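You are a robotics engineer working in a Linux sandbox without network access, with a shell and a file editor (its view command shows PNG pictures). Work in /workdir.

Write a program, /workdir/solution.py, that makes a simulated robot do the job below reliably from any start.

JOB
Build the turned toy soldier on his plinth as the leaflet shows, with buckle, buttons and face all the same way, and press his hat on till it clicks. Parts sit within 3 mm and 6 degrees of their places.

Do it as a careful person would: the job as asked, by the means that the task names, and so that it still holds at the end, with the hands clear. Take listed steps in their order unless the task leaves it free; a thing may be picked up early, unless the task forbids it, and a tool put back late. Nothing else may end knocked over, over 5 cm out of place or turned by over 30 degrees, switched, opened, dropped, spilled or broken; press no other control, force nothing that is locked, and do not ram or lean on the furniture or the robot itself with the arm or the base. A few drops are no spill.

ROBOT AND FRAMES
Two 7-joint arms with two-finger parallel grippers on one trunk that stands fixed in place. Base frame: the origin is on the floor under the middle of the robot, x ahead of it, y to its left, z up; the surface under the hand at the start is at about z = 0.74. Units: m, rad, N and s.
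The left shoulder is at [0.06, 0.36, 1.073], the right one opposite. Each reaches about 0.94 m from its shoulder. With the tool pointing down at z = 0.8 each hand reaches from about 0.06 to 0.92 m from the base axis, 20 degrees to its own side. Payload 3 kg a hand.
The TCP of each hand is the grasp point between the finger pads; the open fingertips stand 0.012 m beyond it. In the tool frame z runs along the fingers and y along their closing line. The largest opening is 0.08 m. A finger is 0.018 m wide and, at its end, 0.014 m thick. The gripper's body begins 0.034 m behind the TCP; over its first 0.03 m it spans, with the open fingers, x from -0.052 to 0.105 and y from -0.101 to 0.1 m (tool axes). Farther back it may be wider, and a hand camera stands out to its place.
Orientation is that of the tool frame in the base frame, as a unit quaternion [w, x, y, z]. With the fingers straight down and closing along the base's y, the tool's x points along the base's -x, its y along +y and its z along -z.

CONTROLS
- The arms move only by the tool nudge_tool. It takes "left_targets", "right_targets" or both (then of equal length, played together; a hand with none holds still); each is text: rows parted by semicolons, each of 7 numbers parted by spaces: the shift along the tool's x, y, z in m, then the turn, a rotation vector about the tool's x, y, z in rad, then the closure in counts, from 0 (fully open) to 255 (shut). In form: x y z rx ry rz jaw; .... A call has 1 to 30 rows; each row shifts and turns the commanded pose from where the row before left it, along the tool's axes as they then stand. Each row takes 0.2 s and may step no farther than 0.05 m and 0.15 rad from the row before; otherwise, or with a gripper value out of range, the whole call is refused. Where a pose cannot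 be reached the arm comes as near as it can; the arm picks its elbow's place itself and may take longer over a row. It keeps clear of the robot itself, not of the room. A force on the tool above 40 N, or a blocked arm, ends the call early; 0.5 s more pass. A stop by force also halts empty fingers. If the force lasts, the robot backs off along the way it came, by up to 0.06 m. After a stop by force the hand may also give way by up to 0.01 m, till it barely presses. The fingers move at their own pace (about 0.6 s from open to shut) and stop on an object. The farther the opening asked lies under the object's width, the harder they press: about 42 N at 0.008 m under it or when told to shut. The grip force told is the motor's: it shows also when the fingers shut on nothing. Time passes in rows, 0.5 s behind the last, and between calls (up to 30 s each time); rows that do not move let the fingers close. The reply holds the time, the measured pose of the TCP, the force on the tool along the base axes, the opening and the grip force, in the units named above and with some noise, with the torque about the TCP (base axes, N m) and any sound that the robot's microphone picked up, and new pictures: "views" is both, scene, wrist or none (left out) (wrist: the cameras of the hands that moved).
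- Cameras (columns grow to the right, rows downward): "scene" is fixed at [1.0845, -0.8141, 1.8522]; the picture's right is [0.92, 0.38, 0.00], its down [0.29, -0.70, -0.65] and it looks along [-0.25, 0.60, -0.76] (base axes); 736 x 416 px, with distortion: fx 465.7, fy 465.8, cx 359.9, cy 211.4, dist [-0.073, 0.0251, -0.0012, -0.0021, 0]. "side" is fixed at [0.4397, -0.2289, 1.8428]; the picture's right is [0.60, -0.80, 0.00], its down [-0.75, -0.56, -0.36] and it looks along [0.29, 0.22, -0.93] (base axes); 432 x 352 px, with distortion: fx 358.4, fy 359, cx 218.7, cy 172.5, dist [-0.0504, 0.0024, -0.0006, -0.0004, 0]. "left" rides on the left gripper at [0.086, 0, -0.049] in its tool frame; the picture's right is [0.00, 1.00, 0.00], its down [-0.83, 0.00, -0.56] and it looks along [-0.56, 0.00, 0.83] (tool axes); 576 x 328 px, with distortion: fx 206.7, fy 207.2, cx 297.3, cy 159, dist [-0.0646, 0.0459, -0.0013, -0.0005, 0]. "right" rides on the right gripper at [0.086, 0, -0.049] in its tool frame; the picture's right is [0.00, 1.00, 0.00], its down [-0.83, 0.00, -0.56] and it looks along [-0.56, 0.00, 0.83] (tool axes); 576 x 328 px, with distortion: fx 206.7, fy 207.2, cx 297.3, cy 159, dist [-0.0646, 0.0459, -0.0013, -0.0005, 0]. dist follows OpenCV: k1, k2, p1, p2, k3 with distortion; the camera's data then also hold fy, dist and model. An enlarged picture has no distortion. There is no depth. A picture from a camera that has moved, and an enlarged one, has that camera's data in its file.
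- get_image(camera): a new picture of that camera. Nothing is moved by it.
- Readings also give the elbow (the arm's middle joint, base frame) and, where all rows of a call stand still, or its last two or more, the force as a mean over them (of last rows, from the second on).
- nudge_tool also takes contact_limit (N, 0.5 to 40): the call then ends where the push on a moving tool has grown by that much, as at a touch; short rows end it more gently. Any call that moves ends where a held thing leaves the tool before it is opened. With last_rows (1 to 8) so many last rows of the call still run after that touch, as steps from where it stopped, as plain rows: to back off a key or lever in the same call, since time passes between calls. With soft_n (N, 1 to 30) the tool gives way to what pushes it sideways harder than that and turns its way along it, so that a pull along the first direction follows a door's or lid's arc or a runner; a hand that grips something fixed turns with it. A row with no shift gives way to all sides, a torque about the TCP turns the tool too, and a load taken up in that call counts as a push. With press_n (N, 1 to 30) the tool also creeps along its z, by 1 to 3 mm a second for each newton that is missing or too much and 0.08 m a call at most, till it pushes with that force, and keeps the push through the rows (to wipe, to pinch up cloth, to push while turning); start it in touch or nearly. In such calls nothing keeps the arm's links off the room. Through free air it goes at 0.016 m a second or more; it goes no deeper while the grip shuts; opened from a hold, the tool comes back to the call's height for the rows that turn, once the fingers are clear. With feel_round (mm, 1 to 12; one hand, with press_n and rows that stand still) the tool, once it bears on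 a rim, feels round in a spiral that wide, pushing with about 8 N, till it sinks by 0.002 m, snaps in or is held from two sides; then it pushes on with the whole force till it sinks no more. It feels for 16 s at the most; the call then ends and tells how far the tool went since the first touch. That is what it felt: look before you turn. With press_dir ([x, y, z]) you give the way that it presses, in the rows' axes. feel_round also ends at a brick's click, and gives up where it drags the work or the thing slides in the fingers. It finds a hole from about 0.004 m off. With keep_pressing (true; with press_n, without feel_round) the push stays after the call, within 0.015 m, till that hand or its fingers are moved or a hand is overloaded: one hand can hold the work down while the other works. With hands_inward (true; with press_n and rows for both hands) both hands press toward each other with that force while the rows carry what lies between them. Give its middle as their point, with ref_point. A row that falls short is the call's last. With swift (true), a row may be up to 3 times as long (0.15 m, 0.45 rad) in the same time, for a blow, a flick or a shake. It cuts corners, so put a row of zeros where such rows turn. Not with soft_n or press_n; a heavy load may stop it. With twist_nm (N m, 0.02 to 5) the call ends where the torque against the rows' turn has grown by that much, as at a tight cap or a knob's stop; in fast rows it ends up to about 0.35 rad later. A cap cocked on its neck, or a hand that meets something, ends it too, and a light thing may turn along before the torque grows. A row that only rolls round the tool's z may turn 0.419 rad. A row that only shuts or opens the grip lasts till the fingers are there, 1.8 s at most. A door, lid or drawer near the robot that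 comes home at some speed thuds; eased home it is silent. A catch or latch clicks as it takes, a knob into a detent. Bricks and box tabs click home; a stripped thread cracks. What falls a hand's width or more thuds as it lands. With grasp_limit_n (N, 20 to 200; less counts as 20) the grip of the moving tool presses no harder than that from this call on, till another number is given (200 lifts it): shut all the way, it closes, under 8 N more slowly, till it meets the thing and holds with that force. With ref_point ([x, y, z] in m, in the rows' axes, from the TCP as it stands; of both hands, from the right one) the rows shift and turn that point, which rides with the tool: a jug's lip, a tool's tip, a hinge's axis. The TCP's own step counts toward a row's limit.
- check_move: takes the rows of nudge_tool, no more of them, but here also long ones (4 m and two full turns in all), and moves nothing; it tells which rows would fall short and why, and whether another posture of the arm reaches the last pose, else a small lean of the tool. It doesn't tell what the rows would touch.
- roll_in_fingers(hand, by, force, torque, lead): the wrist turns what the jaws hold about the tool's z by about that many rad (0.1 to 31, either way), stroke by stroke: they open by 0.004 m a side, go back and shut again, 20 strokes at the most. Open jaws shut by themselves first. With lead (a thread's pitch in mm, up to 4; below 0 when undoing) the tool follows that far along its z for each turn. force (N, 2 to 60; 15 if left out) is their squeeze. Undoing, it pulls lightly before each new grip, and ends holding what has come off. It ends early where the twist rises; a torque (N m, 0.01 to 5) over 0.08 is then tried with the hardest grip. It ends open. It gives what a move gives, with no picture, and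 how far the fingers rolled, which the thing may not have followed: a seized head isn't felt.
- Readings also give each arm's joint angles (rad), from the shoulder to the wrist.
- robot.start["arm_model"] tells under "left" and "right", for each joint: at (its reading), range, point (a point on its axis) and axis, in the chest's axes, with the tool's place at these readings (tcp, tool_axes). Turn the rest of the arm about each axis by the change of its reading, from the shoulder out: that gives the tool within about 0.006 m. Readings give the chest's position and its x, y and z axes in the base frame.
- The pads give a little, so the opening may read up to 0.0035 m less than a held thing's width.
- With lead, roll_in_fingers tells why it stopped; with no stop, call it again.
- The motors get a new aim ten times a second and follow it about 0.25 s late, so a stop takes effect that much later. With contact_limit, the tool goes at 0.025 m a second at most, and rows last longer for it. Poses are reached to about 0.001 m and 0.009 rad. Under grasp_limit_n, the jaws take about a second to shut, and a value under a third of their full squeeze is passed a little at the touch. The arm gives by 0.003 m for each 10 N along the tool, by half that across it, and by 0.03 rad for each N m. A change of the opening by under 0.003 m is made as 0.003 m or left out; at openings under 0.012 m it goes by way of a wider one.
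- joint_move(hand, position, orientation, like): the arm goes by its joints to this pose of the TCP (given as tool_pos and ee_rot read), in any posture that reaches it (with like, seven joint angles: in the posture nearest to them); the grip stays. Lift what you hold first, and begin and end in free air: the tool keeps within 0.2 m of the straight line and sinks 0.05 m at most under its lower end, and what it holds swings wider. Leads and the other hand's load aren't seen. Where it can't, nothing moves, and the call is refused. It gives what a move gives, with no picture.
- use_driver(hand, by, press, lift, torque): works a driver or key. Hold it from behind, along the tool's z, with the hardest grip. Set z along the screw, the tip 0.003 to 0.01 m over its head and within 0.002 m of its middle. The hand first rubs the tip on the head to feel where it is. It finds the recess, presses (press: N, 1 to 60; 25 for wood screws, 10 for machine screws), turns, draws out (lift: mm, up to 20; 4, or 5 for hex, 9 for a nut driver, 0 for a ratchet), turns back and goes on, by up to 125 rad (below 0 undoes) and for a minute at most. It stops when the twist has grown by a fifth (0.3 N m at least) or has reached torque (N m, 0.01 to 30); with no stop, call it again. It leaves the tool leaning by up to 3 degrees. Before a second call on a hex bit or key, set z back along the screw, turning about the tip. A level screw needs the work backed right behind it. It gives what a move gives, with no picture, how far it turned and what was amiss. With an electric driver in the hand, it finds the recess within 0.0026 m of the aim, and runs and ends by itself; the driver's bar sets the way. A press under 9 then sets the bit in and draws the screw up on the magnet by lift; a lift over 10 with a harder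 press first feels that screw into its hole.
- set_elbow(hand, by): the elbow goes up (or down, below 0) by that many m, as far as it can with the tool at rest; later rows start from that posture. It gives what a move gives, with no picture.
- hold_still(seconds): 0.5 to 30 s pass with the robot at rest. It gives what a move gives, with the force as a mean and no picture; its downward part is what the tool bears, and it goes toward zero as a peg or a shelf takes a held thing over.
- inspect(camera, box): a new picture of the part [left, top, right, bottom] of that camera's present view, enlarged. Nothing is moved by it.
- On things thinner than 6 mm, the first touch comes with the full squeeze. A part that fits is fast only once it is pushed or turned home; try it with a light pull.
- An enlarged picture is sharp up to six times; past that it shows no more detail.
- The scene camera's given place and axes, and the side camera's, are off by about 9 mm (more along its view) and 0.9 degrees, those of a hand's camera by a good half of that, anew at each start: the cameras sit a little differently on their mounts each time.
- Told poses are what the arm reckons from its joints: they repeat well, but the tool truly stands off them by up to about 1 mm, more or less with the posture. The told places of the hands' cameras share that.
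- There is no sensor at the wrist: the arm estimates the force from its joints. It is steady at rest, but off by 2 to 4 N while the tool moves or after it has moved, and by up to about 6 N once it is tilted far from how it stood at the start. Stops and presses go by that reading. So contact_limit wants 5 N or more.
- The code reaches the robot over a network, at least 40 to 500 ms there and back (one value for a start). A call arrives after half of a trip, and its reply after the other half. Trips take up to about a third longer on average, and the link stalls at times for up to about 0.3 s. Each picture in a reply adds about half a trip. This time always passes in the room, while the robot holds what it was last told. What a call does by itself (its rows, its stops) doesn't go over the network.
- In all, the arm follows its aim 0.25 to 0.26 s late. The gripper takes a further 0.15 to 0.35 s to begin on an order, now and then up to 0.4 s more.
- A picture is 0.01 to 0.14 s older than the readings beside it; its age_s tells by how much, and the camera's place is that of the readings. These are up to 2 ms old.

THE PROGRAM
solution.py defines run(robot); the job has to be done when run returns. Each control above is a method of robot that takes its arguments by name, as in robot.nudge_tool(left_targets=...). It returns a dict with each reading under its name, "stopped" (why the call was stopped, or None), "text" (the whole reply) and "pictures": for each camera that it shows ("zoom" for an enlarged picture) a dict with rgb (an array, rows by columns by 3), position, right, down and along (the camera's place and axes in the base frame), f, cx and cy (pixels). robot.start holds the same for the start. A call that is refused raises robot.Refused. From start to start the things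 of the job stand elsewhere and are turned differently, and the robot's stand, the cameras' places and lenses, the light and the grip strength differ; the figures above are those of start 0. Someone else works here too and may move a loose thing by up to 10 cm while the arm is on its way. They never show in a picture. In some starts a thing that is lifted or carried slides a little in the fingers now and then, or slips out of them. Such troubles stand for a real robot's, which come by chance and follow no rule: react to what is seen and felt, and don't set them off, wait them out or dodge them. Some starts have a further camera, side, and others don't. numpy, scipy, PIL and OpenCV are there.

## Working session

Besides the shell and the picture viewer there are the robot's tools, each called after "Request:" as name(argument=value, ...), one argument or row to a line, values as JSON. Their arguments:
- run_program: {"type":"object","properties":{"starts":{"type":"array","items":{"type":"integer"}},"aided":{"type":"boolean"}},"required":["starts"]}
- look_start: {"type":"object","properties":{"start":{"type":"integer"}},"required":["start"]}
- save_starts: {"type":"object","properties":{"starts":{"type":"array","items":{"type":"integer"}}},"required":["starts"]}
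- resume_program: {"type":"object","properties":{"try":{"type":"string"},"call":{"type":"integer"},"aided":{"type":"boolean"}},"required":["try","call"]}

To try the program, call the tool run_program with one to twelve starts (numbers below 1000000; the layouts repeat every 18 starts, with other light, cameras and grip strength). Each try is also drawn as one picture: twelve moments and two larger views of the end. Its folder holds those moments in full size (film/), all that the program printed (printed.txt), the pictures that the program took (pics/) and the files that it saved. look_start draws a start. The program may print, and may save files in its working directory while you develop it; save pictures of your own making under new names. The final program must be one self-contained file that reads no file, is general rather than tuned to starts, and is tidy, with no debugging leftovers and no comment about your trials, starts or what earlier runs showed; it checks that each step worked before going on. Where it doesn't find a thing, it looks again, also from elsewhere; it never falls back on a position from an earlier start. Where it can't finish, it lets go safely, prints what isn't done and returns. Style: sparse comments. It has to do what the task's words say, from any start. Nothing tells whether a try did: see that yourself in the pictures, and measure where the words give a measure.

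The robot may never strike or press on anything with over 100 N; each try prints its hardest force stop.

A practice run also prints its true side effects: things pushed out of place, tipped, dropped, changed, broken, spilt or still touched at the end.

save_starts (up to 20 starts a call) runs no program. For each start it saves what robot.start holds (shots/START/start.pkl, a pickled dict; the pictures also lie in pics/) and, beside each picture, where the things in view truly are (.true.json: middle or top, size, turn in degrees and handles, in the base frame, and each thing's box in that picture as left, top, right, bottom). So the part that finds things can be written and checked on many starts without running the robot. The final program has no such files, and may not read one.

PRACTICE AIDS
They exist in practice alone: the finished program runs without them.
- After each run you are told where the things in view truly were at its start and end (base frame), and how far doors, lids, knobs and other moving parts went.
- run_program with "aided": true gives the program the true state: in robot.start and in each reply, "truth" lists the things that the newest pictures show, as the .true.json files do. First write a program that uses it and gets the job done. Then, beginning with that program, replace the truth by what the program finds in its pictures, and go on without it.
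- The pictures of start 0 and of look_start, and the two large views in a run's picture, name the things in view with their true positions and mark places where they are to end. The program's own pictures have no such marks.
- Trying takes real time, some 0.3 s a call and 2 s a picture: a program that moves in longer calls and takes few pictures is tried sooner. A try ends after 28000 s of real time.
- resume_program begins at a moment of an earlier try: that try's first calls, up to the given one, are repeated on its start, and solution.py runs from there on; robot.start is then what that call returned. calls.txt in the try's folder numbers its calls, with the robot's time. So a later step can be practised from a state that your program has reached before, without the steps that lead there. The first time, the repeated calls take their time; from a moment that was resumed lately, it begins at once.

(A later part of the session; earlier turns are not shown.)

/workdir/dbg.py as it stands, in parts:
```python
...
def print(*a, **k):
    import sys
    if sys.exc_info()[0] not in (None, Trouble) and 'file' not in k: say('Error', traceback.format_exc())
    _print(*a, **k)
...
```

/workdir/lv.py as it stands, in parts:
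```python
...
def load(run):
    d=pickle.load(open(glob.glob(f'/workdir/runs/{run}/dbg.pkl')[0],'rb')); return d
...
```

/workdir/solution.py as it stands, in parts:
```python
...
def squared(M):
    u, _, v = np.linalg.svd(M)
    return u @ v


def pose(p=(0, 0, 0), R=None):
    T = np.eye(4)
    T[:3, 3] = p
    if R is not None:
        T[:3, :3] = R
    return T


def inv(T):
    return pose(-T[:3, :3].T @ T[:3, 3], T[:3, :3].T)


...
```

Request:
run_program(
  starts=[186,189,190,191,192,193,194,195,196,197,198,199],
)

```text
start 186: the program ran to its end; ended at 1173 s after 799 calls; force stops 0; side effects: none; picture: runs/056_start186/film.png
truly, at the start (base frame, m): dowelled plinth middle [0.73, -0.081, 0.787], turned 126.0 degrees; boot middle [0.577, 0.147, 0.751], turned 94.0 degrees; trouser leg middle [0.774, 0.28, 0.766], turned 35.0 degrees; boot middle [0.645, 0.356, 0.753], turned -74.0 degrees; trouser leg middle [0.859, 0.244, 0.766], turned 1.0 degrees; coat skirt middle [0.652, 0.083, 0.768], turned -60.0 degrees; belt middle [0.743, 0.359, 0.744], turned 114.0 degrees; buttoned chest middle [0.862, 0.057, 0.77], turned -111.0 degrees; shoulder yoke middle [0.869, 0.341, 0.758], turned 94.0 degrees; arm middle [0.785, -0.256, 0.758], turned -150.0 degrees; arm middle [0.873, -0.246, 0.758], turned -178.0 degrees; painted head middle [0.686, -0.314, 0.774], turned -88.0 degrees; hat brim middle [0.683, -0.437, 0.759], turned -86.0 degrees; plume middle [0.709, -0.511, 0.759], turned -72.0 degrees; tall hat middle [0.755, -0.395, 0.766], turned 136.0 degrees; soldier body board middle [0.74, 0.203, 0.744], turned -90.0 degrees
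truly, at the end (base frame, m): dowelled plinth middle [0.731, -0.078, 0.787], turned 126.0 degrees; boot middle [0.739, -0.089, 0.775], turned 176.0 degrees; trouser leg middle [0.723, -0.068, 0.805], turned -106.0 degrees; boot middle [0.723, -0.068, 0.775], turned 105.0 degrees; trouser leg middle [0.739, -0.089, 0.805], turned -16.0 degrees; coat skirt middle [0.731, -0.078, 0.841], turned -53.0 degrees; belt middle [0.731, -0.078, 0.844], turned -53.0 degrees; buttoned chest middle [0.731, -0.079, 0.874], turned -53.0 degrees; shoulder yoke middle [0.731, -0.079, 0.902], turned 126.0 degrees; arm middle [0.752, -0.109, 0.876], turned -175.0 degrees; arm middle [0.71, -0.05, 0.876], turned 82.0 degrees; painted head middle [0.731, -0.08, 0.925], turned -55.0 degrees; hat brim middle [0.73, -0.079, 0.936], turned -2.0 degrees; plume middle [0.73, -0.08, 0.98], turned -2.0 degrees; tall hat middle [0.731, -0.08, 0.956], turned 159.0 degrees
Looking again: the leg is not where it was

start 189: the program ran to its end; ended at 1709 s after 1005 calls; force stops 0; side effects: none; picture: runs/056_start189/film.png
truly, at the start (base frame, m): dowelled plinth middle [0.76, 0.068, 0.787], turned -28.0 degrees; boot middle [0.578, 0.413, 0.753], turned 68.0 degrees; trouser leg middle [0.632, 0.453, 0.766], turned -15.0 degrees; boot middle [0.714, 0.383, 0.762], turned 45.0 degrees; trouser leg middle [0.787, 0.507, 0.757], turned -113.0 degrees; coat skirt middle [0.75, 0.245, 0.768], turned 139.0 degrees; belt middle [0.648, 0.375, 0.753], turned 113.0 degrees; buttoned chest middle [0.863, 0.234, 0.774], turned 139.0 degrees; shoulder yoke middle [0.866, 0.388, 0.76], turned -59.0 degrees; arm middle [0.925, -0.215, 0.748], turned -160.0 degrees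; arm middle [0.788, -0.072, 0.748], turned -72.0 degrees; painted head middle [0.633, -0.274, 0.774], turned 122.0 degrees; hat brim middle [0.661, -0.341, 0.759], turned -81.0 degrees; plume middle [0.737, -0.349, 0.768], turned -150.0 degrees; tall hat middle [0.745, -0.249, 0.766], turned 54.0 degrees; soldier head board middle [0.721, -0.245, 0.758], turned -81.0 degrees
truly, at the end (base frame, m): dowelled plinth middle [0.76, 0.068, 0.787], turned -27.0 degrees; boot middle [0.748, 0.074, 0.775], turned -98.0 degrees; trouser leg middle [0.773, 0.062, 0.805], turned -64.0 degrees; boot middle [0.772, 0.062, 0.775], turned 109.0 degrees; trouser leg middle [0.748, 0.074, 0.805], turned -125.0 degrees; coat skirt middle [0.76, 0.068, 0.841], turned 153.0 degrees; belt middle [0.761, 0.068, 0.844], turned -27.0 degrees; buttoned chest middle [0.76, 0.069, 0.874], turned -26.0 degrees; shoulder yoke middle [0.761, 0.069, 0.902], turned -25.0 degrees; arm middle [0.728, 0.085, 0.876], turned -127.0 degrees; arm middle [0.794, 0.053, 0.876], turned -15.0 degrees; painted head middle [0.761, 0.069, 0.925], turned -25.0 degrees; hat brim middle [0.76, 0.069, 0.936], turned -1.0 degrees; plume middle [0.76, 0.069, 0.98], turned -85.0 degrees; tall hat middle [0.761, 0.069, 0.956], turned 137.0 degrees
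Looking again: stopped in row 5 (right hand): the force on the tool changed by as much as was asked; the commanded pose now lies on the row's line, as far along as the tool got
Looking again: the part has slipped out of the fingers

start 190: the program ran to its end; ended at 1516 s after 922 calls; force stops 0; side effects: none; picture: runs/056_start190/film.png
truly, at the start (base frame, m): dowelled plinth middle [0.746, -0.128, 0.787], turned -30.0 degrees; boot middle [0.572, 0.048, 0.753], turned 124.0 degrees; trouser leg middle [0.618, 0.226, 0.766], turned 74.0 degrees; boot middle [0.798, 0.322, 0.753], turned -86.0 degrees; trouser leg middle [0.714, 0.303, 0.757], turned -109.0 degrees; coat skirt middle [0.651, 0.095, 0.768], turned 91.0 degrees; belt middle [0.713, 0.222, 0.753], turned -94.0 degrees; buttoned chest middle [0.881, 0.033, 0.772], turned 56.0 degrees; shoulder yoke middle [0.831, 0.177, 0.76], turned 72.0 degrees; arm middle [0.919, -0.393, 0.753], turned -82.0 degrees; arm middle [0.9, -0.5, 0.749], turned 178.0 degrees; painted head middle [0.58, -0.34, 0.765], turned -172.0 degrees; hat brim middle [0.674, -0.513, 0.759], turned -91.0 degrees; plume middle [0.702, -0.417, 0.768], turned -10.0 degrees; tall hat middle [0.747, -0.574, 0.763], turned 161.0 degrees; soldier body board middle [0.74, 0.153, 0.744], turned -90.0 degrees
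truly, at the end (base frame, m): dowelled plinth middle [0.746, -0.13, 0.787], turned -29.0 degrees; boot middle [0.758, -0.137, 0.775], turned -58.0 degrees; trouser leg middle [0.757, -0.137, 0.805], turned 61.0 degrees; boot middle [0.734, -0.124, 0.775], turned -145.0 degrees; trouser leg middle [0.734, -0.123, 0.805], turned 152.0 degrees; coat skirt middle [0.746, -0.131, 0.841], turned -29.0 degrees; belt middle [0.746, -0.131, 0.844], turned -28.0 degrees; buttoned chest middle [0.746, -0.131, 0.874], turned -29.0 degrees; shoulder yoke middle [0.746, -0.13, 0.902], turned 149.0 degrees; arm middle [0.777, -0.149, 0.876], turned 179.0 degrees; arm middle [0.715, -0.112, 0.876], turned 63.0 degrees; painted head middle [0.745, -0.13, 0.925], turned -31.0 degrees; hat brim middle [0.745, -0.13, 0.936], turned -127.0 degrees; plume middle [0.745, -0.13, 0.98], turned 38.0 degrees; tall hat middle [0.745, -0.13, 0.956], turned -170.0 degrees
Looking again: the part has slipped out of the fingers
Looking again: the part has slipped out of the fingers

start 191: the program ran to its end; ended at 1143 s after 777 calls; force stops 0; side effects: none; picture: runs/056_start191/film.png
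truly, at the start (base frame, m): dowelled plinth middle [0.674, -0.078, 0.787], turned -53.0 degrees; boot middle [0.576, 0.126, 0.751], turned -89.0 degrees; trouser leg middle [0.738, 0.34, 0.751], turned 171.0 degrees; boot middle [0.639, 0.371, 0.753], turned -163.0 degrees; trouser leg middle [0.67, 0.24, 0.766], turned 14.0 degrees; coat skirt middle [0.7, 0.098, 0.768], turned 108.0 degrees; belt middle [0.614, 0.252, 0.753], turned -92.0 degrees; buttoned chest middle [0.844, 0.132, 0.774], turned -105.0 degrees; shoulder yoke middle [0.858, 0.234, 0.76], turned -107.0 degrees; arm middle [0.794, -0.217, 0.754], turned 20.0 degrees; arm middle [0.779, -0.299, 0.757], turned -93.0 degrees; painted head middle [0.584, -0.382, 0.77], turned -98.0 degrees; hat brim middle [0.665, -0.443, 0.759], turned -90.0 degrees; plume middle [0.768, -0.382, 0.768], turned -7.0 degrees; tall hat middle [0.694, -0.515, 0.757], turned -90.0 degrees; soldier head board middle [0.74, -0.358, 0.758], turned -90.0 degrees
truly, at the end (base frame, m): dowelled plinth middle [0.673, -0.077, 0.787], turned -52.0 degrees; boot middle [0.681, -0.088, 0.775], turned -34.0 degrees; trouser leg middle [0.665, -0.066, 0.805], turned 137.0 degrees; boot middle [0.665, -0.067, 0.775], turned -30.0 degrees; trouser leg middle [0.681, -0.088, 0.805], turned -52.0 degrees; coat skirt middle [0.673, -0.077, 0.841], turned 127.0 degrees; belt middle [0.674, -0.077, 0.844], turned -52.0 degrees; buttoned chest middle [0.674, -0.077, 0.874], turned -53.0 degrees; shoulder yoke middle [0.673, -0.077, 0.902], turned -53.0 degrees; arm middle [0.696, -0.106, 0.876], turned -147.0 degrees; arm middle [0.651, -0.048, 0.876], turned -172.0 degrees; painted head middle [0.673, -0.077, 0.925], turned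 -51.0 degrees; hat brim middle [0.673, -0.077, 0.936], turned -18.0 degrees; plume middle [0.673, -0.077, 0.98], turned 61.0 degrees; tall hat middle [0.673, -0.077, 0.956], turned -39.0 degrees

start 192: the program ran to its end; ended at 1339 s after 879 calls; force stops 0; side effects: none; picture: runs/056_start192/film.png
truly, at the start (base frame, m): dowelled plinth middle [0.637, 0.05, 0.787], turned 178.0 degrees; boot middle [0.77, 0.279, 0.762], turned 28.0 degrees; trouser leg middle [0.823, 0.504, 0.757], turned 168.0 degrees; boot middle [0.74, 0.424, 0.762], turned 109.0 degrees; trouser leg middle [0.719, 0.338, 0.766], turned -70.0 degrees; coat skirt middle [0.612, 0.316, 0.765], turned -85.0 degrees; belt middle [0.613, 0.504, 0.744], turned -90.0 degrees; buttoned chest middle [0.867, 0.223, 0.774], turned -169.0 degrees; shoulder yoke middle [0.73, 0.519, 0.751], turned -41.0 degrees; arm middle [0.918, -0.326, 0.749], turned -24.0 degrees; arm middle [0.89, -0.238, 0.754], turned 46.0 degrees; painted head middle [0.626, -0.124, 0.774], turned -139.0 degrees; hat brim middle [0.665, -0.293, 0.759], turned -90.0 degrees; plume middle [0.841, -0.328, 0.768], turned -120.0 degrees; tall hat middle [0.771, -0.364, 0.757], turned -157.0 degrees; soldier head board middle [0.74, -0.208, 0.758], turned -90.0 degrees
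truly, at the end (base frame, m): dowelled plinth middle [0.637, 0.051, 0.787], turned 178.0 degrees; boot middle [0.65, 0.051, 0.775], turned -176.0 degrees; trouser leg middle [0.624, 0.052, 0.805], turned 112.0 degrees; boot middle [0.624, 0.052, 0.775], turned 9.0 degrees; trouser leg middle [0.65, 0.05, 0.805], turned -128.0 degrees; coat skirt middle [0.637, 0.051, 0.841], turned -3.0 degrees; belt middle [0.638, 0.051, 0.844], turned -3.0 degrees; buttoned chest middle [0.638, 0.051, 0.874], turned -3.0 degrees; shoulder yoke middle [0.638, 0.051, 0.902], turned -3.0 degrees; arm middle [0.675, 0.049, 0.876], turned -157.0 degrees; arm middle [0.601, 0.053, 0.876], turned 0.0 degrees; painted head middle [0.637, 0.051, 0.925], turned -3.0 degrees; hat brim middle [0.637, 0.05, 0.936], turned -62.0 degrees; plume middle [0.637, 0.05, 0.98], turned -62.0 degrees; tall hat middle [0.637, 0.051, 0.956], turned -157.0 degrees
Looking again: the part has slipped out of the fingers

start 193: the program ran to its end; ended at 1316 s after 909 calls; force stops 0; side effects: none; picture: runs/056_start193/film.png
truly, at the start (base frame, m): dowelled plinth middle [0.743, -0.012, 0.787], turned 180.0 degrees; boot middle [0.654, 0.134, 0.762], turned -139.0 degrees; trouser leg middle [0.714, 0.405, 0.751], turned -179.0 degrees; boot middle [0.767, 0.404, 0.753], turned 12.0 degrees; trouser leg middle [0.647, 0.228, 0.766], turned 149.0 degrees; coat skirt middle [0.576, 0.216, 0.759], turned 86.0 degrees; belt middle [0.629, 0.396, 0.75], turned -121.0 degrees; buttoned chest middle [0.799, 0.194, 0.774], turned -132.0 degrees; shoulder yoke middle [0.865, 0.303, 0.76], turned -16.0 degrees; arm middle [0.917, -0.27, 0.749], turned 76.0 degrees; arm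 middle [0.867, -0.156, 0.749], turned 87.0 degrees; painted head middle [0.568, -0.2, 0.765], turned 83.0 degrees; hat brim middle [0.665, -0.393, 0.759], turned -90.0 degrees; plume middle [0.669, -0.322, 0.768], turned 33.0 degrees; tall hat middle [0.759, -0.416, 0.766], turned 143.0 degrees; soldier head board middle [0.74, -0.308, 0.758], turned -90.0 degrees
truly, at the end (base frame, m): dowelled plinth middle [0.745, -0.011, 0.787], turned -180.0 degrees; boot middle [0.732, -0.011, 0.775], turned 107.0 degrees; trouser leg middle [0.759, -0.011, 0.805], turned -21.0 degrees; boot middle [0.759, -0.011, 0.775], turned -27.0 degrees; trouser leg middle [0.732, -0.012, 0.805], turned 171.0 degrees; coat skirt middle [0.745, -0.011, 0.841], turned -178.0 degrees; belt middle [0.745, -0.012, 0.844], turned -178.0 degrees; buttoned chest middle [0.745, -0.011, 0.874], turned -178.0 degrees; shoulder yoke middle [0.745, -0.011, 0.902], turned 0.0 degrees; arm middle [0.782, -0.012, 0.876], turned 151.0 degrees; arm middle [0.708, -0.011, 0.876], turned 56.0 degrees; painted head middle [0.745, -0.012, 0.925], turned -180.0 degrees; hat brim middle [0.744, -0.012, 0.936], turned -36.0 degrees; plume middle [0.744, -0.012, 0.98], turned 20.0 degrees; tall hat middle [0.745, -0.012, 0.956], turned 159.0 degrees
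Looking again: the part has slipped out of the fingers
Looking again: the part has slipped out of the fingers
Looking again: the part has slipped out of the fingers

start 194: the program ran to its end; ended at 1502 s after 902 calls; force stops 0; side effects: none; picture: runs/056_start194/film.png
truly, at the start (base frame, m): dowelled plinth middle [0.703, 0.0, 0.787], turned -109.0 degrees; boot middle [0.612, 0.113, 0.753], turned 117.0 degrees; trouser leg middle [0.66, 0.363, 0.766], turned -84.0 degrees; boot middle [0.632, 0.286, 0.762], turned 171.0 degrees; trouser leg middle [0.726, 0.392, 0.766], turned -116.0 degrees; coat skirt middle [0.73, 0.131, 0.765], turned 112.0 degrees; belt middle [0.699, 0.264, 0.753], turned 33.0 degrees; buttoned chest middle [0.867, 0.188, 0.774], turned -80.0 degrees; shoulder yoke middle [0.858, 0.291, 0.76], turned 30.0 degrees; arm middle [0.844, -0.193, 0.757], turned 80.0 degrees; arm middle [0.923, -0.423, 0.752], turned 75.0 degrees; painted head middle [0.57, -0.163, 0.765], turned 152.0 degrees; hat brim middle [0.675, -0.393, 0.759], turned -94.0 degrees; plume middle [0.757, -0.368, 0.768], turned -131.0 degrees; tall hat middle [0.7, -0.322, 0.766], turned 168.0 degrees; soldier head board middle [0.756, -0.314, 0.758], turned -94.0 degrees
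truly, at the end (base frame, m): dowelled plinth middle [0.703, 0.0, 0.787], turned -110.0 degrees; boot middle [0.698, -0.013, 0.775], turned 82.0 degrees; trouser leg middle [0.699, -0.012, 0.805], turned -58.0 degrees; boot middle [0.708, 0.013, 0.775], turned -144.0 degrees; trouser leg middle [0.708, 0.013, 0.805], turned -83.0 degrees; coat skirt middle [0.703, 0.0, 0.841], turned 71.0 degrees; belt middle [0.704, 0.001, 0.844], turned -109.0 degrees; buttoned chest middle [0.704, 0.0, 0.874], turned -109.0 degrees; shoulder yoke middle [0.704, 0.001, 0.902], turned 72.0 degrees; arm middle [0.715, 0.036, 0.876], turned -139.0 degrees; arm middle [0.693, -0.034, 0.876], turned -168.0 degrees; painted head middle [0.704, 0.001, 0.925], turned -109.0 degrees; hat brim middle [0.705, 0.001, 0.936], turned -97.0 degrees; plume middle [0.704, 0.001, 0.98], turned -80.0 degrees; tall hat middle [0.704, 0.001, 0.956], turned -158.0 degrees
Looking again: the belt has moved

start 195: the program ran to its end; ended at 1416 s after 806 calls; force stops 0; side effects: none; picture: runs/056_start195/film.png
truly, at the start (base frame, m): dowelled plinth middle [0.719, 0.031, 0.787], turned 142.0 degrees; boot middle [0.712, 0.262, 0.762], turned 133.0 degrees; trouser leg middle [0.662, 0.447, 0.751], turned -173.0 degrees; boot middle [0.645, 0.281, 0.762], turned -61.0 degrees; trouser leg middle [0.792, 0.285, 0.766], turned -143.0 degrees; coat skirt middle [0.753, 0.183, 0.768], turned 74.0 degrees; belt middle [0.74, 0.378, 0.753], turned 94.0 degrees; buttoned chest middle [0.838, 0.184, 0.774], turned 98.0 degrees; shoulder yoke middle [0.616, 0.421, 0.76], turned 87.0 degrees; arm middle [0.885, -0.352, 0.758], turned 173.0 degrees; arm middle [0.8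, -0.173, 0.758], turned 97.0 degrees; painted head middle [0.567, -0.116, 0.765], turned 45.0 degrees; hat brim middle [0.681, -0.362, 0.759], turned -92.0 degrees; plume middle [0.808, -0.363, 0.768], turned 107.0 degrees; tall hat middle [0.754, -0.395, 0.766], turned -175.0 degrees; soldier body board middle [0.747, 0.294, 0.744], turned -89.0 degrees
truly, at the end (base frame, m): dowelled plinth middle [0.722, 0.03, 0.787], turned 142.0 degrees; boot middle [0.733, 0.022, 0.775], turned -121.0 degrees; trouser leg middle [0.712, 0.038, 0.805], turned -94.0 degrees; boot middle [0.712, 0.038, 0.775], turned 103.0 degrees; trouser leg middle [0.733, 0.022, 0.805], turned 149.0 degrees; coat skirt middle [0.723, 0.03, 0.841], turned -39.0 degrees; belt middle [0.723, 0.03, 0.844], turned -38.0 degrees; buttoned chest middle [0.723, 0.03, 0.874], turned -38.0 degrees; shoulder yoke middle [0.723, 0.029, 0.902], turned -39.0 degrees; arm middle [0.695, 0.052, 0.876], turned 36.0 degrees; arm middle [0.751, 0.006, 0.876], turned -165.0 degrees; painted head middle [0.723, 0.029, 0.925], turned -39.0 degrees; hat brim middle [0.723, 0.029, 0.936], turned -99.0 degrees; plume middle [0.723, 0.029, 0.98], turned 158.0 degrees; tall hat middle [0.723, 0.029, 0.956], turned -160.0 degrees

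start 196: the program ran to its end; ended at 1234 s after 824 calls; force stops 0; side effects: none; picture: runs/056_start196/film.png
truly, at the start (base frame, m): dowelled plinth middle [0.722, -0.023, 0.787], turned 171.0 degrees; boot middle [0.601, 0.12, 0.753], turned -23.0 degrees; trouser leg middle [0.615, 0.349, 0.766], turned 119.0 degrees; boot middle [0.617, 0.306, 0.762], turned 176.0 degrees; trouser leg middle [0.791, 0.318, 0.766], turned -77.0 degrees; coat skirt middle [0.695, 0.202, 0.768], turned -146.0 degrees; belt middle [0.728, 0.403, 0.749], turned 132.0 degrees; buttoned chest middle [0.835, 0.111, 0.771], turned -129.0 degrees; shoulder yoke middle [0.859, 0.386, 0.759], turned -104.0 degrees; arm middle [0.894, -0.168, 0.754], turned -175.0 degrees; arm middle [0.898, -0.358, 0.753], turned -128.0 degrees; painted head middle [0.575, -0.325, 0.765], turned -2.0 degrees; hat brim middle [0.672, -0.388, 0.759], turned -93.0 degrees; plume middle [0.842, -0.432, 0.768], turned -23.0 degrees; tall hat middle [0.836, -0.344, 0.766], turned 151.0 degrees; soldier head board middle [0.752, -0.308, 0.758], turned -93.0 degrees
truly, at the end (base frame, m): dowelled plinth middle [0.72, -0.024, 0.787], turned 170.0 degrees; boot middle [0.733, -0.026, 0.775], turned -3.0 degrees; trouser leg middle [0.706, -0.021, 0.805], turned 96.0 degrees; boot middle [0.706, -0.021, 0.775], turned 51.0 degrees; trouser leg middle [0.733, -0.026, 0.805], turned -88.0 degrees; coat skirt middle [0.72, -0.023, 0.841], turned 170.0 degrees; belt middle [0.72, -0.023, 0.844], turned -9.0 degrees; buttoned chest middle [0.72, -0.023, 0.874], turned -10.0 degrees; shoulder yoke middle [0.72, -0.023, 0.902], turned 169.0 degrees; arm middle [0.756, -0.03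, 0.876], turned -108.0 degrees; arm middle [0.684, -0.016, 0.876], turned 80.0 degrees; painted head middle [0.719, -0.023, 0.925], turned -10.0 degrees; hat brim middle [0.719, -0.022, 0.936], turned -91.0 degrees; plume middle [0.72, -0.023, 0.98], turned 13.0 degrees; tall hat middle [0.719, -0.023, 0.956], turned -142.0 degrees

start 197: the program ran to its end; ended at 1408 s after 833 calls; force stops 0; side effects: none; picture: runs/056_start197/film.png
truly, at the start (base frame, m): dowelled plinth middle [0.715, 0.008, 0.787], turned 101.0 degrees; boot middle [0.579, 0.307, 0.753], turned 98.0 degrees; trouser leg middle [0.842, 0.505, 0.757], turned -32.0 degrees; boot middle [0.72, 0.445, 0.762], turned -128.0 degrees; trouser leg middle [0.828, 0.416, 0.766], turned -92.0 degrees; coat skirt middle [0.741, 0.294, 0.768], turned 55.0 degrees; belt middle [0.645, 0.498, 0.749], turned -152.0 degrees; buttoned chest middle [0.83, 0.246, 0.774], turned -141.0 degrees; shoulder yoke middle [0.861, 0.364, 0.76], turned 5.0 degrees; arm middle [0.809, -0.168, 0.758], turned -31.0 degrees; arm middle [0.819, -0.109, 0.758], turned -78.0 degrees; painted head middle [0.577, -0.328, 0.765], turned -128.0 degrees; hat brim middle [0.682, -0.321, 0.759], turned -88.0 degrees; plume middle [0.721, -0.256, 0.768], turned 166.0 degrees; tall hat middle [0.791, -0.356, 0.766], turned -117.0 degrees; soldier head board middle [0.754, -0.234, 0.758], turned -88.0 degrees
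truly, at the end (base frame, m): dowelled plinth middle [0.712, 0.006, 0.787], turned 100.0 degrees; boot middle [0.714, -0.008, 0.775], turned 36.0 degrees; trouser leg middle [0.71, 0.019, 0.805], turned -157.0 degrees; boot middle [0.709, 0.019, 0.775], turned -97.0 degrees; trouser leg middle [0.715, -0.007, 0.805], turned -162.0 degrees; coat skirt middle [0.712, 0.006, 0.841], turned 100.0 degrees; belt middle [0.713, 0.005, 0.844], turned -80.0 degrees; buttoned chest middle [0.713, 0.006, 0.874], turned -80.0 degrees; shoulder yoke middle [0.713, 0.006, 0.902], turned -80.0 degrees; arm middle [0.706, 0.042, 0.876], turned 26.0 degrees; arm middle [0.719, -0.031, 0.876], turned -156.0 degrees; painted head middle [0.712, 0.005, 0.925], turned -80.0 degrees; hat brim middle [0.712, 0.006, 0.936], turned -95.0 degrees; plume middle [0.712, 0.006, 0.98], turned -136.0 degrees; tall hat middle [0.712, 0.005, 0.956], turned -64.0 degrees
Looking again: the part has slipped out of the fingers

start 198: the program ran to its end; ended at 1326 s after 892 calls; force stops 0; side effects: none; picture: runs/056_start198/film.png
truly, at the start (base frame, m): dowelled plinth middle [0.694, 0.064, 0.787], turned 148.0 degrees; boot middle [0.618, 0.276, 0.762], turned -117.0 degrees; trouser leg middle [0.615, 0.342, 0.766], turned 70.0 degrees; boot middle [0.633, 0.473, 0.753], turned 121.0 degrees; trouser leg middle [0.82, 0.458, 0.751], turned 0.0 degrees; coat skirt middle [0.747, 0.203, 0.768], turned -88.0 degrees; belt middle [0.759, 0.39, 0.753], turned -120.0 degrees; buttoned chest middle [0.889, 0.418, 0.77], turned 75.0 degrees; shoulder yoke middle [0.734, 0.46, 0.751], turned -169.0 degrees; arm middle [0.895, -0.366, 0.749], turned 145.0 degrees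; arm middle [0.795, -0.172, 0.758], turned -146.0 degrees; painted head middle [0.652, -0.212, 0.774], turned 152.0 degrees; hat brim middle [0.657, -0.342, 0.759], turned -93.0 degrees; plume middle [0.82, -0.3, 0.768], turned 102.0 degrees; tall hat middle [0.757, -0.383, 0.766], turned 172.0 degrees; soldier head board middle [0.736, -0.261, 0.758], turned -93.0 degrees
truly, at the end (base frame, m): dowelled plinth middle [0.693, 0.067, 0.787], turned 147.0 degrees; boot middle [0.704, 0.06, 0.775], turned -159.0 degrees; trouser leg middle [0.704, 0.06, 0.805], turned 96.0 degrees; boot middle [0.681, 0.075, 0.775], turned -100.0 degrees; trouser leg middle [0.682, 0.074, 0.805], turned -172.0 degrees; coat skirt middle [0.693, 0.067, 0.841], turned 148.0 degrees; belt middle [0.693, 0.068, 0.844], turned -32.0 degrees; buttoned chest middle [0.693, 0.067, 0.874], turned -32.0 degrees; shoulder yoke middle [0.694, 0.067, 0.902], turned 149.0 degrees; arm middle [0.663, 0.087, 0.876], turned -164.0 degrees; arm middle [0.725, 0.048, 0.876], turned -159.0 degrees; painted head middle [0.694, 0.067, 0.925], turned -32.0 degrees; hat brim middle [0.694, 0.067, 0.936], turned -94.0 degrees; plume middle [0.694, 0.067, 0.98], turned 165.0 degrees; tall hat middle [0.694, 0.067, 0.956], turned -128.0 degrees
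Looking again: the yoke is not where it was

start 199: the program ran to its end; ended at 1488 s after 850 calls; force stops 0; side effects: none; picture: runs/056_start199/film.png
truly, at the start (base frame, m): dowelled plinth middle [0.744, -0.025, 0.787], turned -84.0 degrees; boot middle [0.582, 0.156, 0.762], turned -99.0 degrees; trouser leg middle [0.736, 0.334, 0.766], turned 140.0 degrees; boot middle [0.644, 0.244, 0.762], turned -95.0 degrees; trouser leg middle [0.671, 0.41, 0.751], turned 178.0 degrees; coat skirt middle [0.72, 0.191, 0.768], turned -83.0 degrees; belt middle [0.83, 0.404, 0.744], turned -110.0 degrees; buttoned chest middle [0.91, 0.269, 0.765], turned -32.0 degrees; shoulder yoke middle [0.743, 0.262, 0.76], turned 5.0 degrees; arm middle [0.92, -0.285, 0.748], turned -138.0 degrees; arm middle [0.942, -0.425, 0.748], turned -169.0 degrees; painted head middle [0.647, -0.251, 0.774], turned -57.0 degrees; hat brim middle [0.665, -0.393, 0.759], turned -90.0 degrees; plume middle [0.818, -0.466, 0.759], turned 93.0 degrees; tall hat middle [0.761, -0.429, 0.766], turned -41.0 degrees; soldier body board middle [0.721, 0.261, 0.744], turned -95.0 degrees
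truly, at the end (base frame, m): dowelled plinth middle [0.744, -0.026, 0.787], turned -85.0 degrees; boot middle [0.745, -0.04, 0.775], turned -152.0 degrees; trouser leg middle [0.745, -0.039, 0.805], turned 131.0 degrees; boot middle [0.742, -0.013, 0.775], turned 81.0 degrees; trouser leg middle [0.742, -0.012, 0.805], turned -168.0 degrees; coat skirt middle [0.744, -0.026, 0.841], turned -84.0 degrees; belt middle [0.744, -0.026, 0.844], turned -84.0 degrees; buttoned chest middle [0.744, -0.026, 0.874], turned -84.0 degrees; shoulder yoke middle [0.745, -0.026, 0.902], turned 96.0 degrees; arm middle [0.741, 0.01, 0.876], turned 53.0 degrees; arm middle [0.749, -0.063, 0.876], turned -54.0 degrees; painted head middle [0.745, -0.026, 0.925], turned -84.0 degrees; hat brim middle [0.745, -0.026, 0.936], turned -16.0 degrees; plume middle [0.745, -0.026, 0.98], turned 146.0 degrees; tall hat middle [0.745, -0.026, 0.956], turned 9.0 degrees
```

View /workdir/runs/056_start193/film.png

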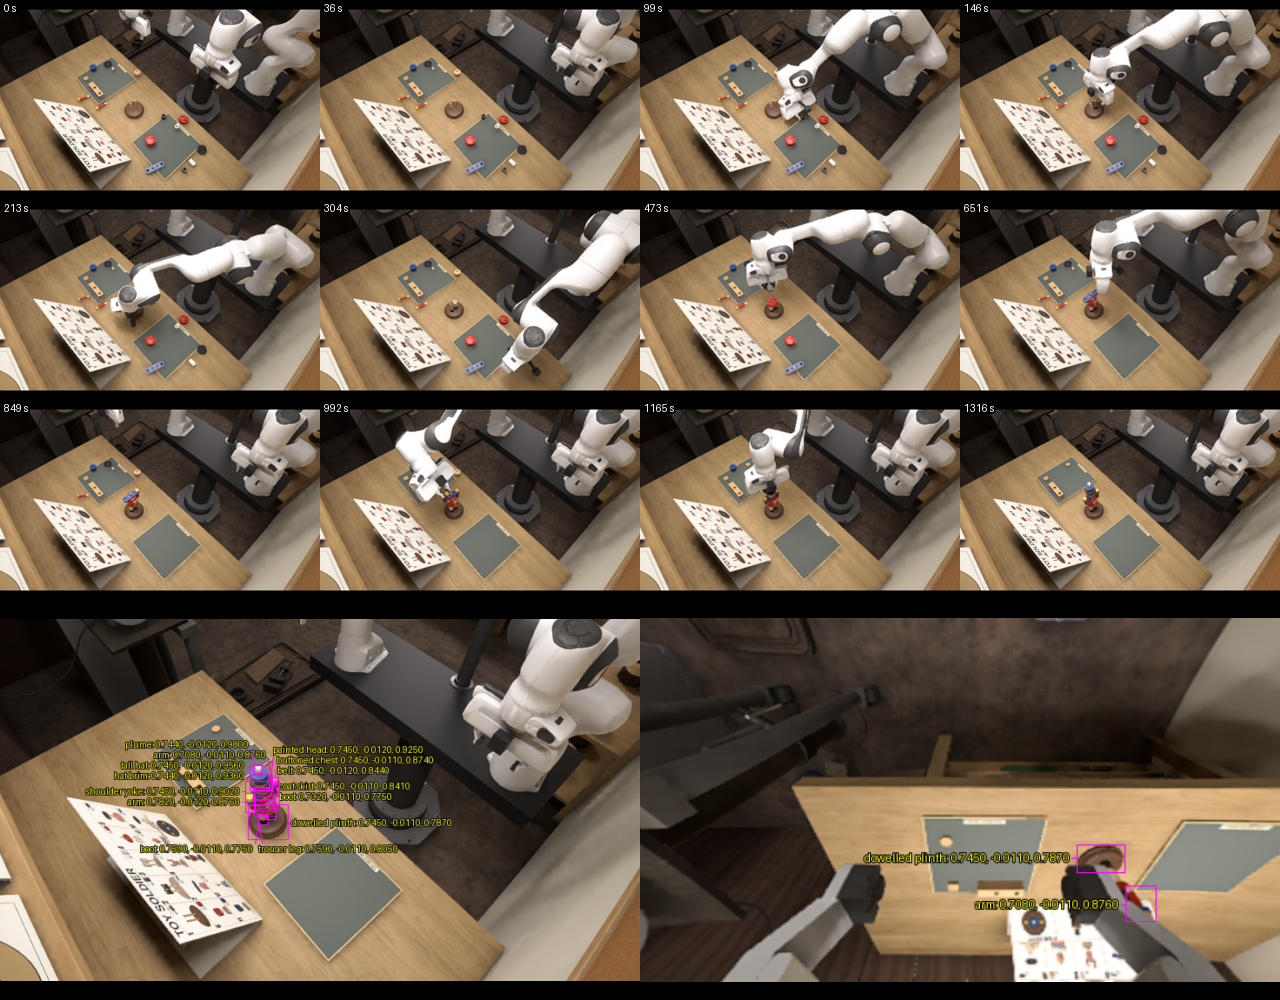

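```bash
cd /workdir && python3 - <<'EOF'
import json, glob, os, numpy as np, cv2
import solution as S
s='056_start189'
fs=sorted(glob.glob(f'runs/{s}/pics/*_zoom.json'),key=lambda f:int(os.path.basename(f).split('_')[0]))
Z=[]
for f in fs:
    j=json.load(open(f)); Z.append(j['position'][2])
Z=np.array(Z); starts=[i for i in range(23,len(Z)) if Z[i]>1.1 and Z[i-1]<=1.1]
print(starts)
ims=[]
for i in starts:
  for f in fs[i-4:i]:
    j=json.load(open(f)); T=S.pose(j['position'],S.squared(np.c_[j['right'],j['down'],j['along']]))@S.inv(S.MOUNT); print(os.path.basename(f),T[:3,3].round(3))
    im=cv2.imread(f[:-5]+'.png'); im=cv2.resize(im,(360,205)); cv2.putText(im,os.path.basename(f).split('_')[0],(4,14),0,0.5,(0,255,255),1); ims.append(im)
cv2.imwrite('v/o.png',np.vstack([np.hstack(ims[i:i+4]) for i in range(0,len(ims),4)]))
EOF
cmp solution.py runs/056_start199/solution.py && echo "solution.py is the tested file"; grep -n "open(\|pickle\|truth\|np.save\|imwrite" solution.py; grep -n "#" solution.py | grep -v "^[0-9]*:# ---" | cut -c1-170; head -20 solution.py
```

```text
[117, 166]
499_zoom.json [ 0.781 -0.082  0.842]
503_zoom.json [ 0.782 -0.061  0.844]
504_zoom.json [ 0.782 -0.061  0.844]
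512_zoom.json [ 0.813 -0.07   0.805]
692_zoom.json [ 0.654 -0.244  0.857]
699_zoom.json [ 0.66  -0.273  0.816]
705_zoom.json [ 0.635 -0.274  0.772]
710_zoom.json [ 0.635 -0.274  0.803]
solution.py is the tested file
229:# A part's frame has its origin in the middle of its underside; the soldier faces along -y.
273:    fold: int  # in how many turns about its axis it looks the same; 0 for all
274:    bands: list  # from and to which height the fingers may take it, and its width there; the first is for building
275:    steady: float = 0  # the tilt from which it surely falls back upright; all tilts are in degrees
276:    tilts: tuple = (0,)  # as it is laid out
334:# The straight edges of a finger that its camera sees, from the pad's face, in mm.
340:# For each paint, beside the table's wood: coolness, pinkness and log brightness, then their spreads.
1080:    # ---- straight moves
1142:    # ---- moves by the joints
1273:    # ---- pictures
1372:        if not rough and not KINDS[kind].steady:  # seen end on, a slim part does not show how it leans in the fingers
1411:        self.dip = 1.1 * CLEARANCE * taking  # to take a flat part deeply, the fingertips may graze what it lies on
1475:    take: np.ndarray  # the tool in the frame of the thing as it lies
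1476:    grip: np.ndarray  # the tool in the frame of the thing once it is held
1735:        if step.kind == "head":  # the play of the pegs lets the shoulders stand a little askew to the buckle
1747:    # ---- looking over the table
1863:    # ---- taking a part
1953:    # ---- setting a part down
1988:    # ---- building a part in
2095:            straight = turn < (20 if step.kind == "head" else 4) * DEG  # the face is set right once the hat is on
2110:    # ---- turning the face to the front
2152:    # ---- the steps
"""Builds the toy soldier: finds each part with the hand cameras, sets it on its pegs, and looks whether it sits."""
import contextlib
import copy
import itertools
import re
from dataclasses import dataclass
from functools import cached_property, lru_cache, partial

import cv2
import numpy as np
from scipy.sparse.csgraph import dijkstra
from scipy.spatial.transform import Rotation

MM = 0.001
DEG = np.pi / 180
UP = np.array([0.0, 0.0, 1.0])


# ---------------------------------------------------------------- poses
```

View /workdir/v/o.png

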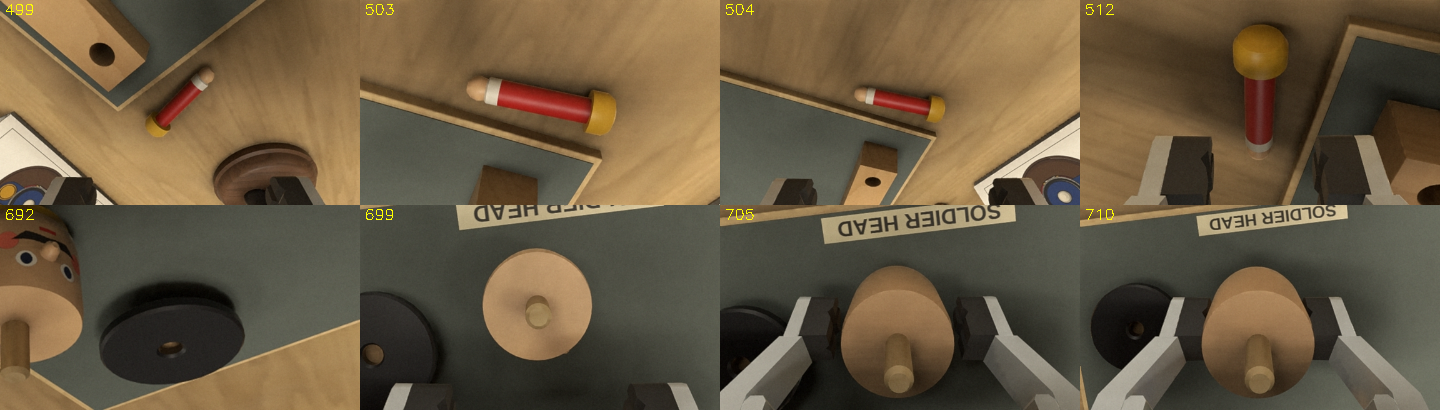

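```bash
cd /workdir && cmp solution.py bak/final056.py && echo "identical to tested build" && python3 -c "import ast;ast.parse(open('solution.py').read());print('parses')" && wc -l solution.py && grep -nE "open\(|pickle|imwrite|\.save\(|truth|np\.load" solution.py; echo "grep exit: $?"
```

```text
identical to tested build
parses
2252 solution.py
grep exit: 1
```

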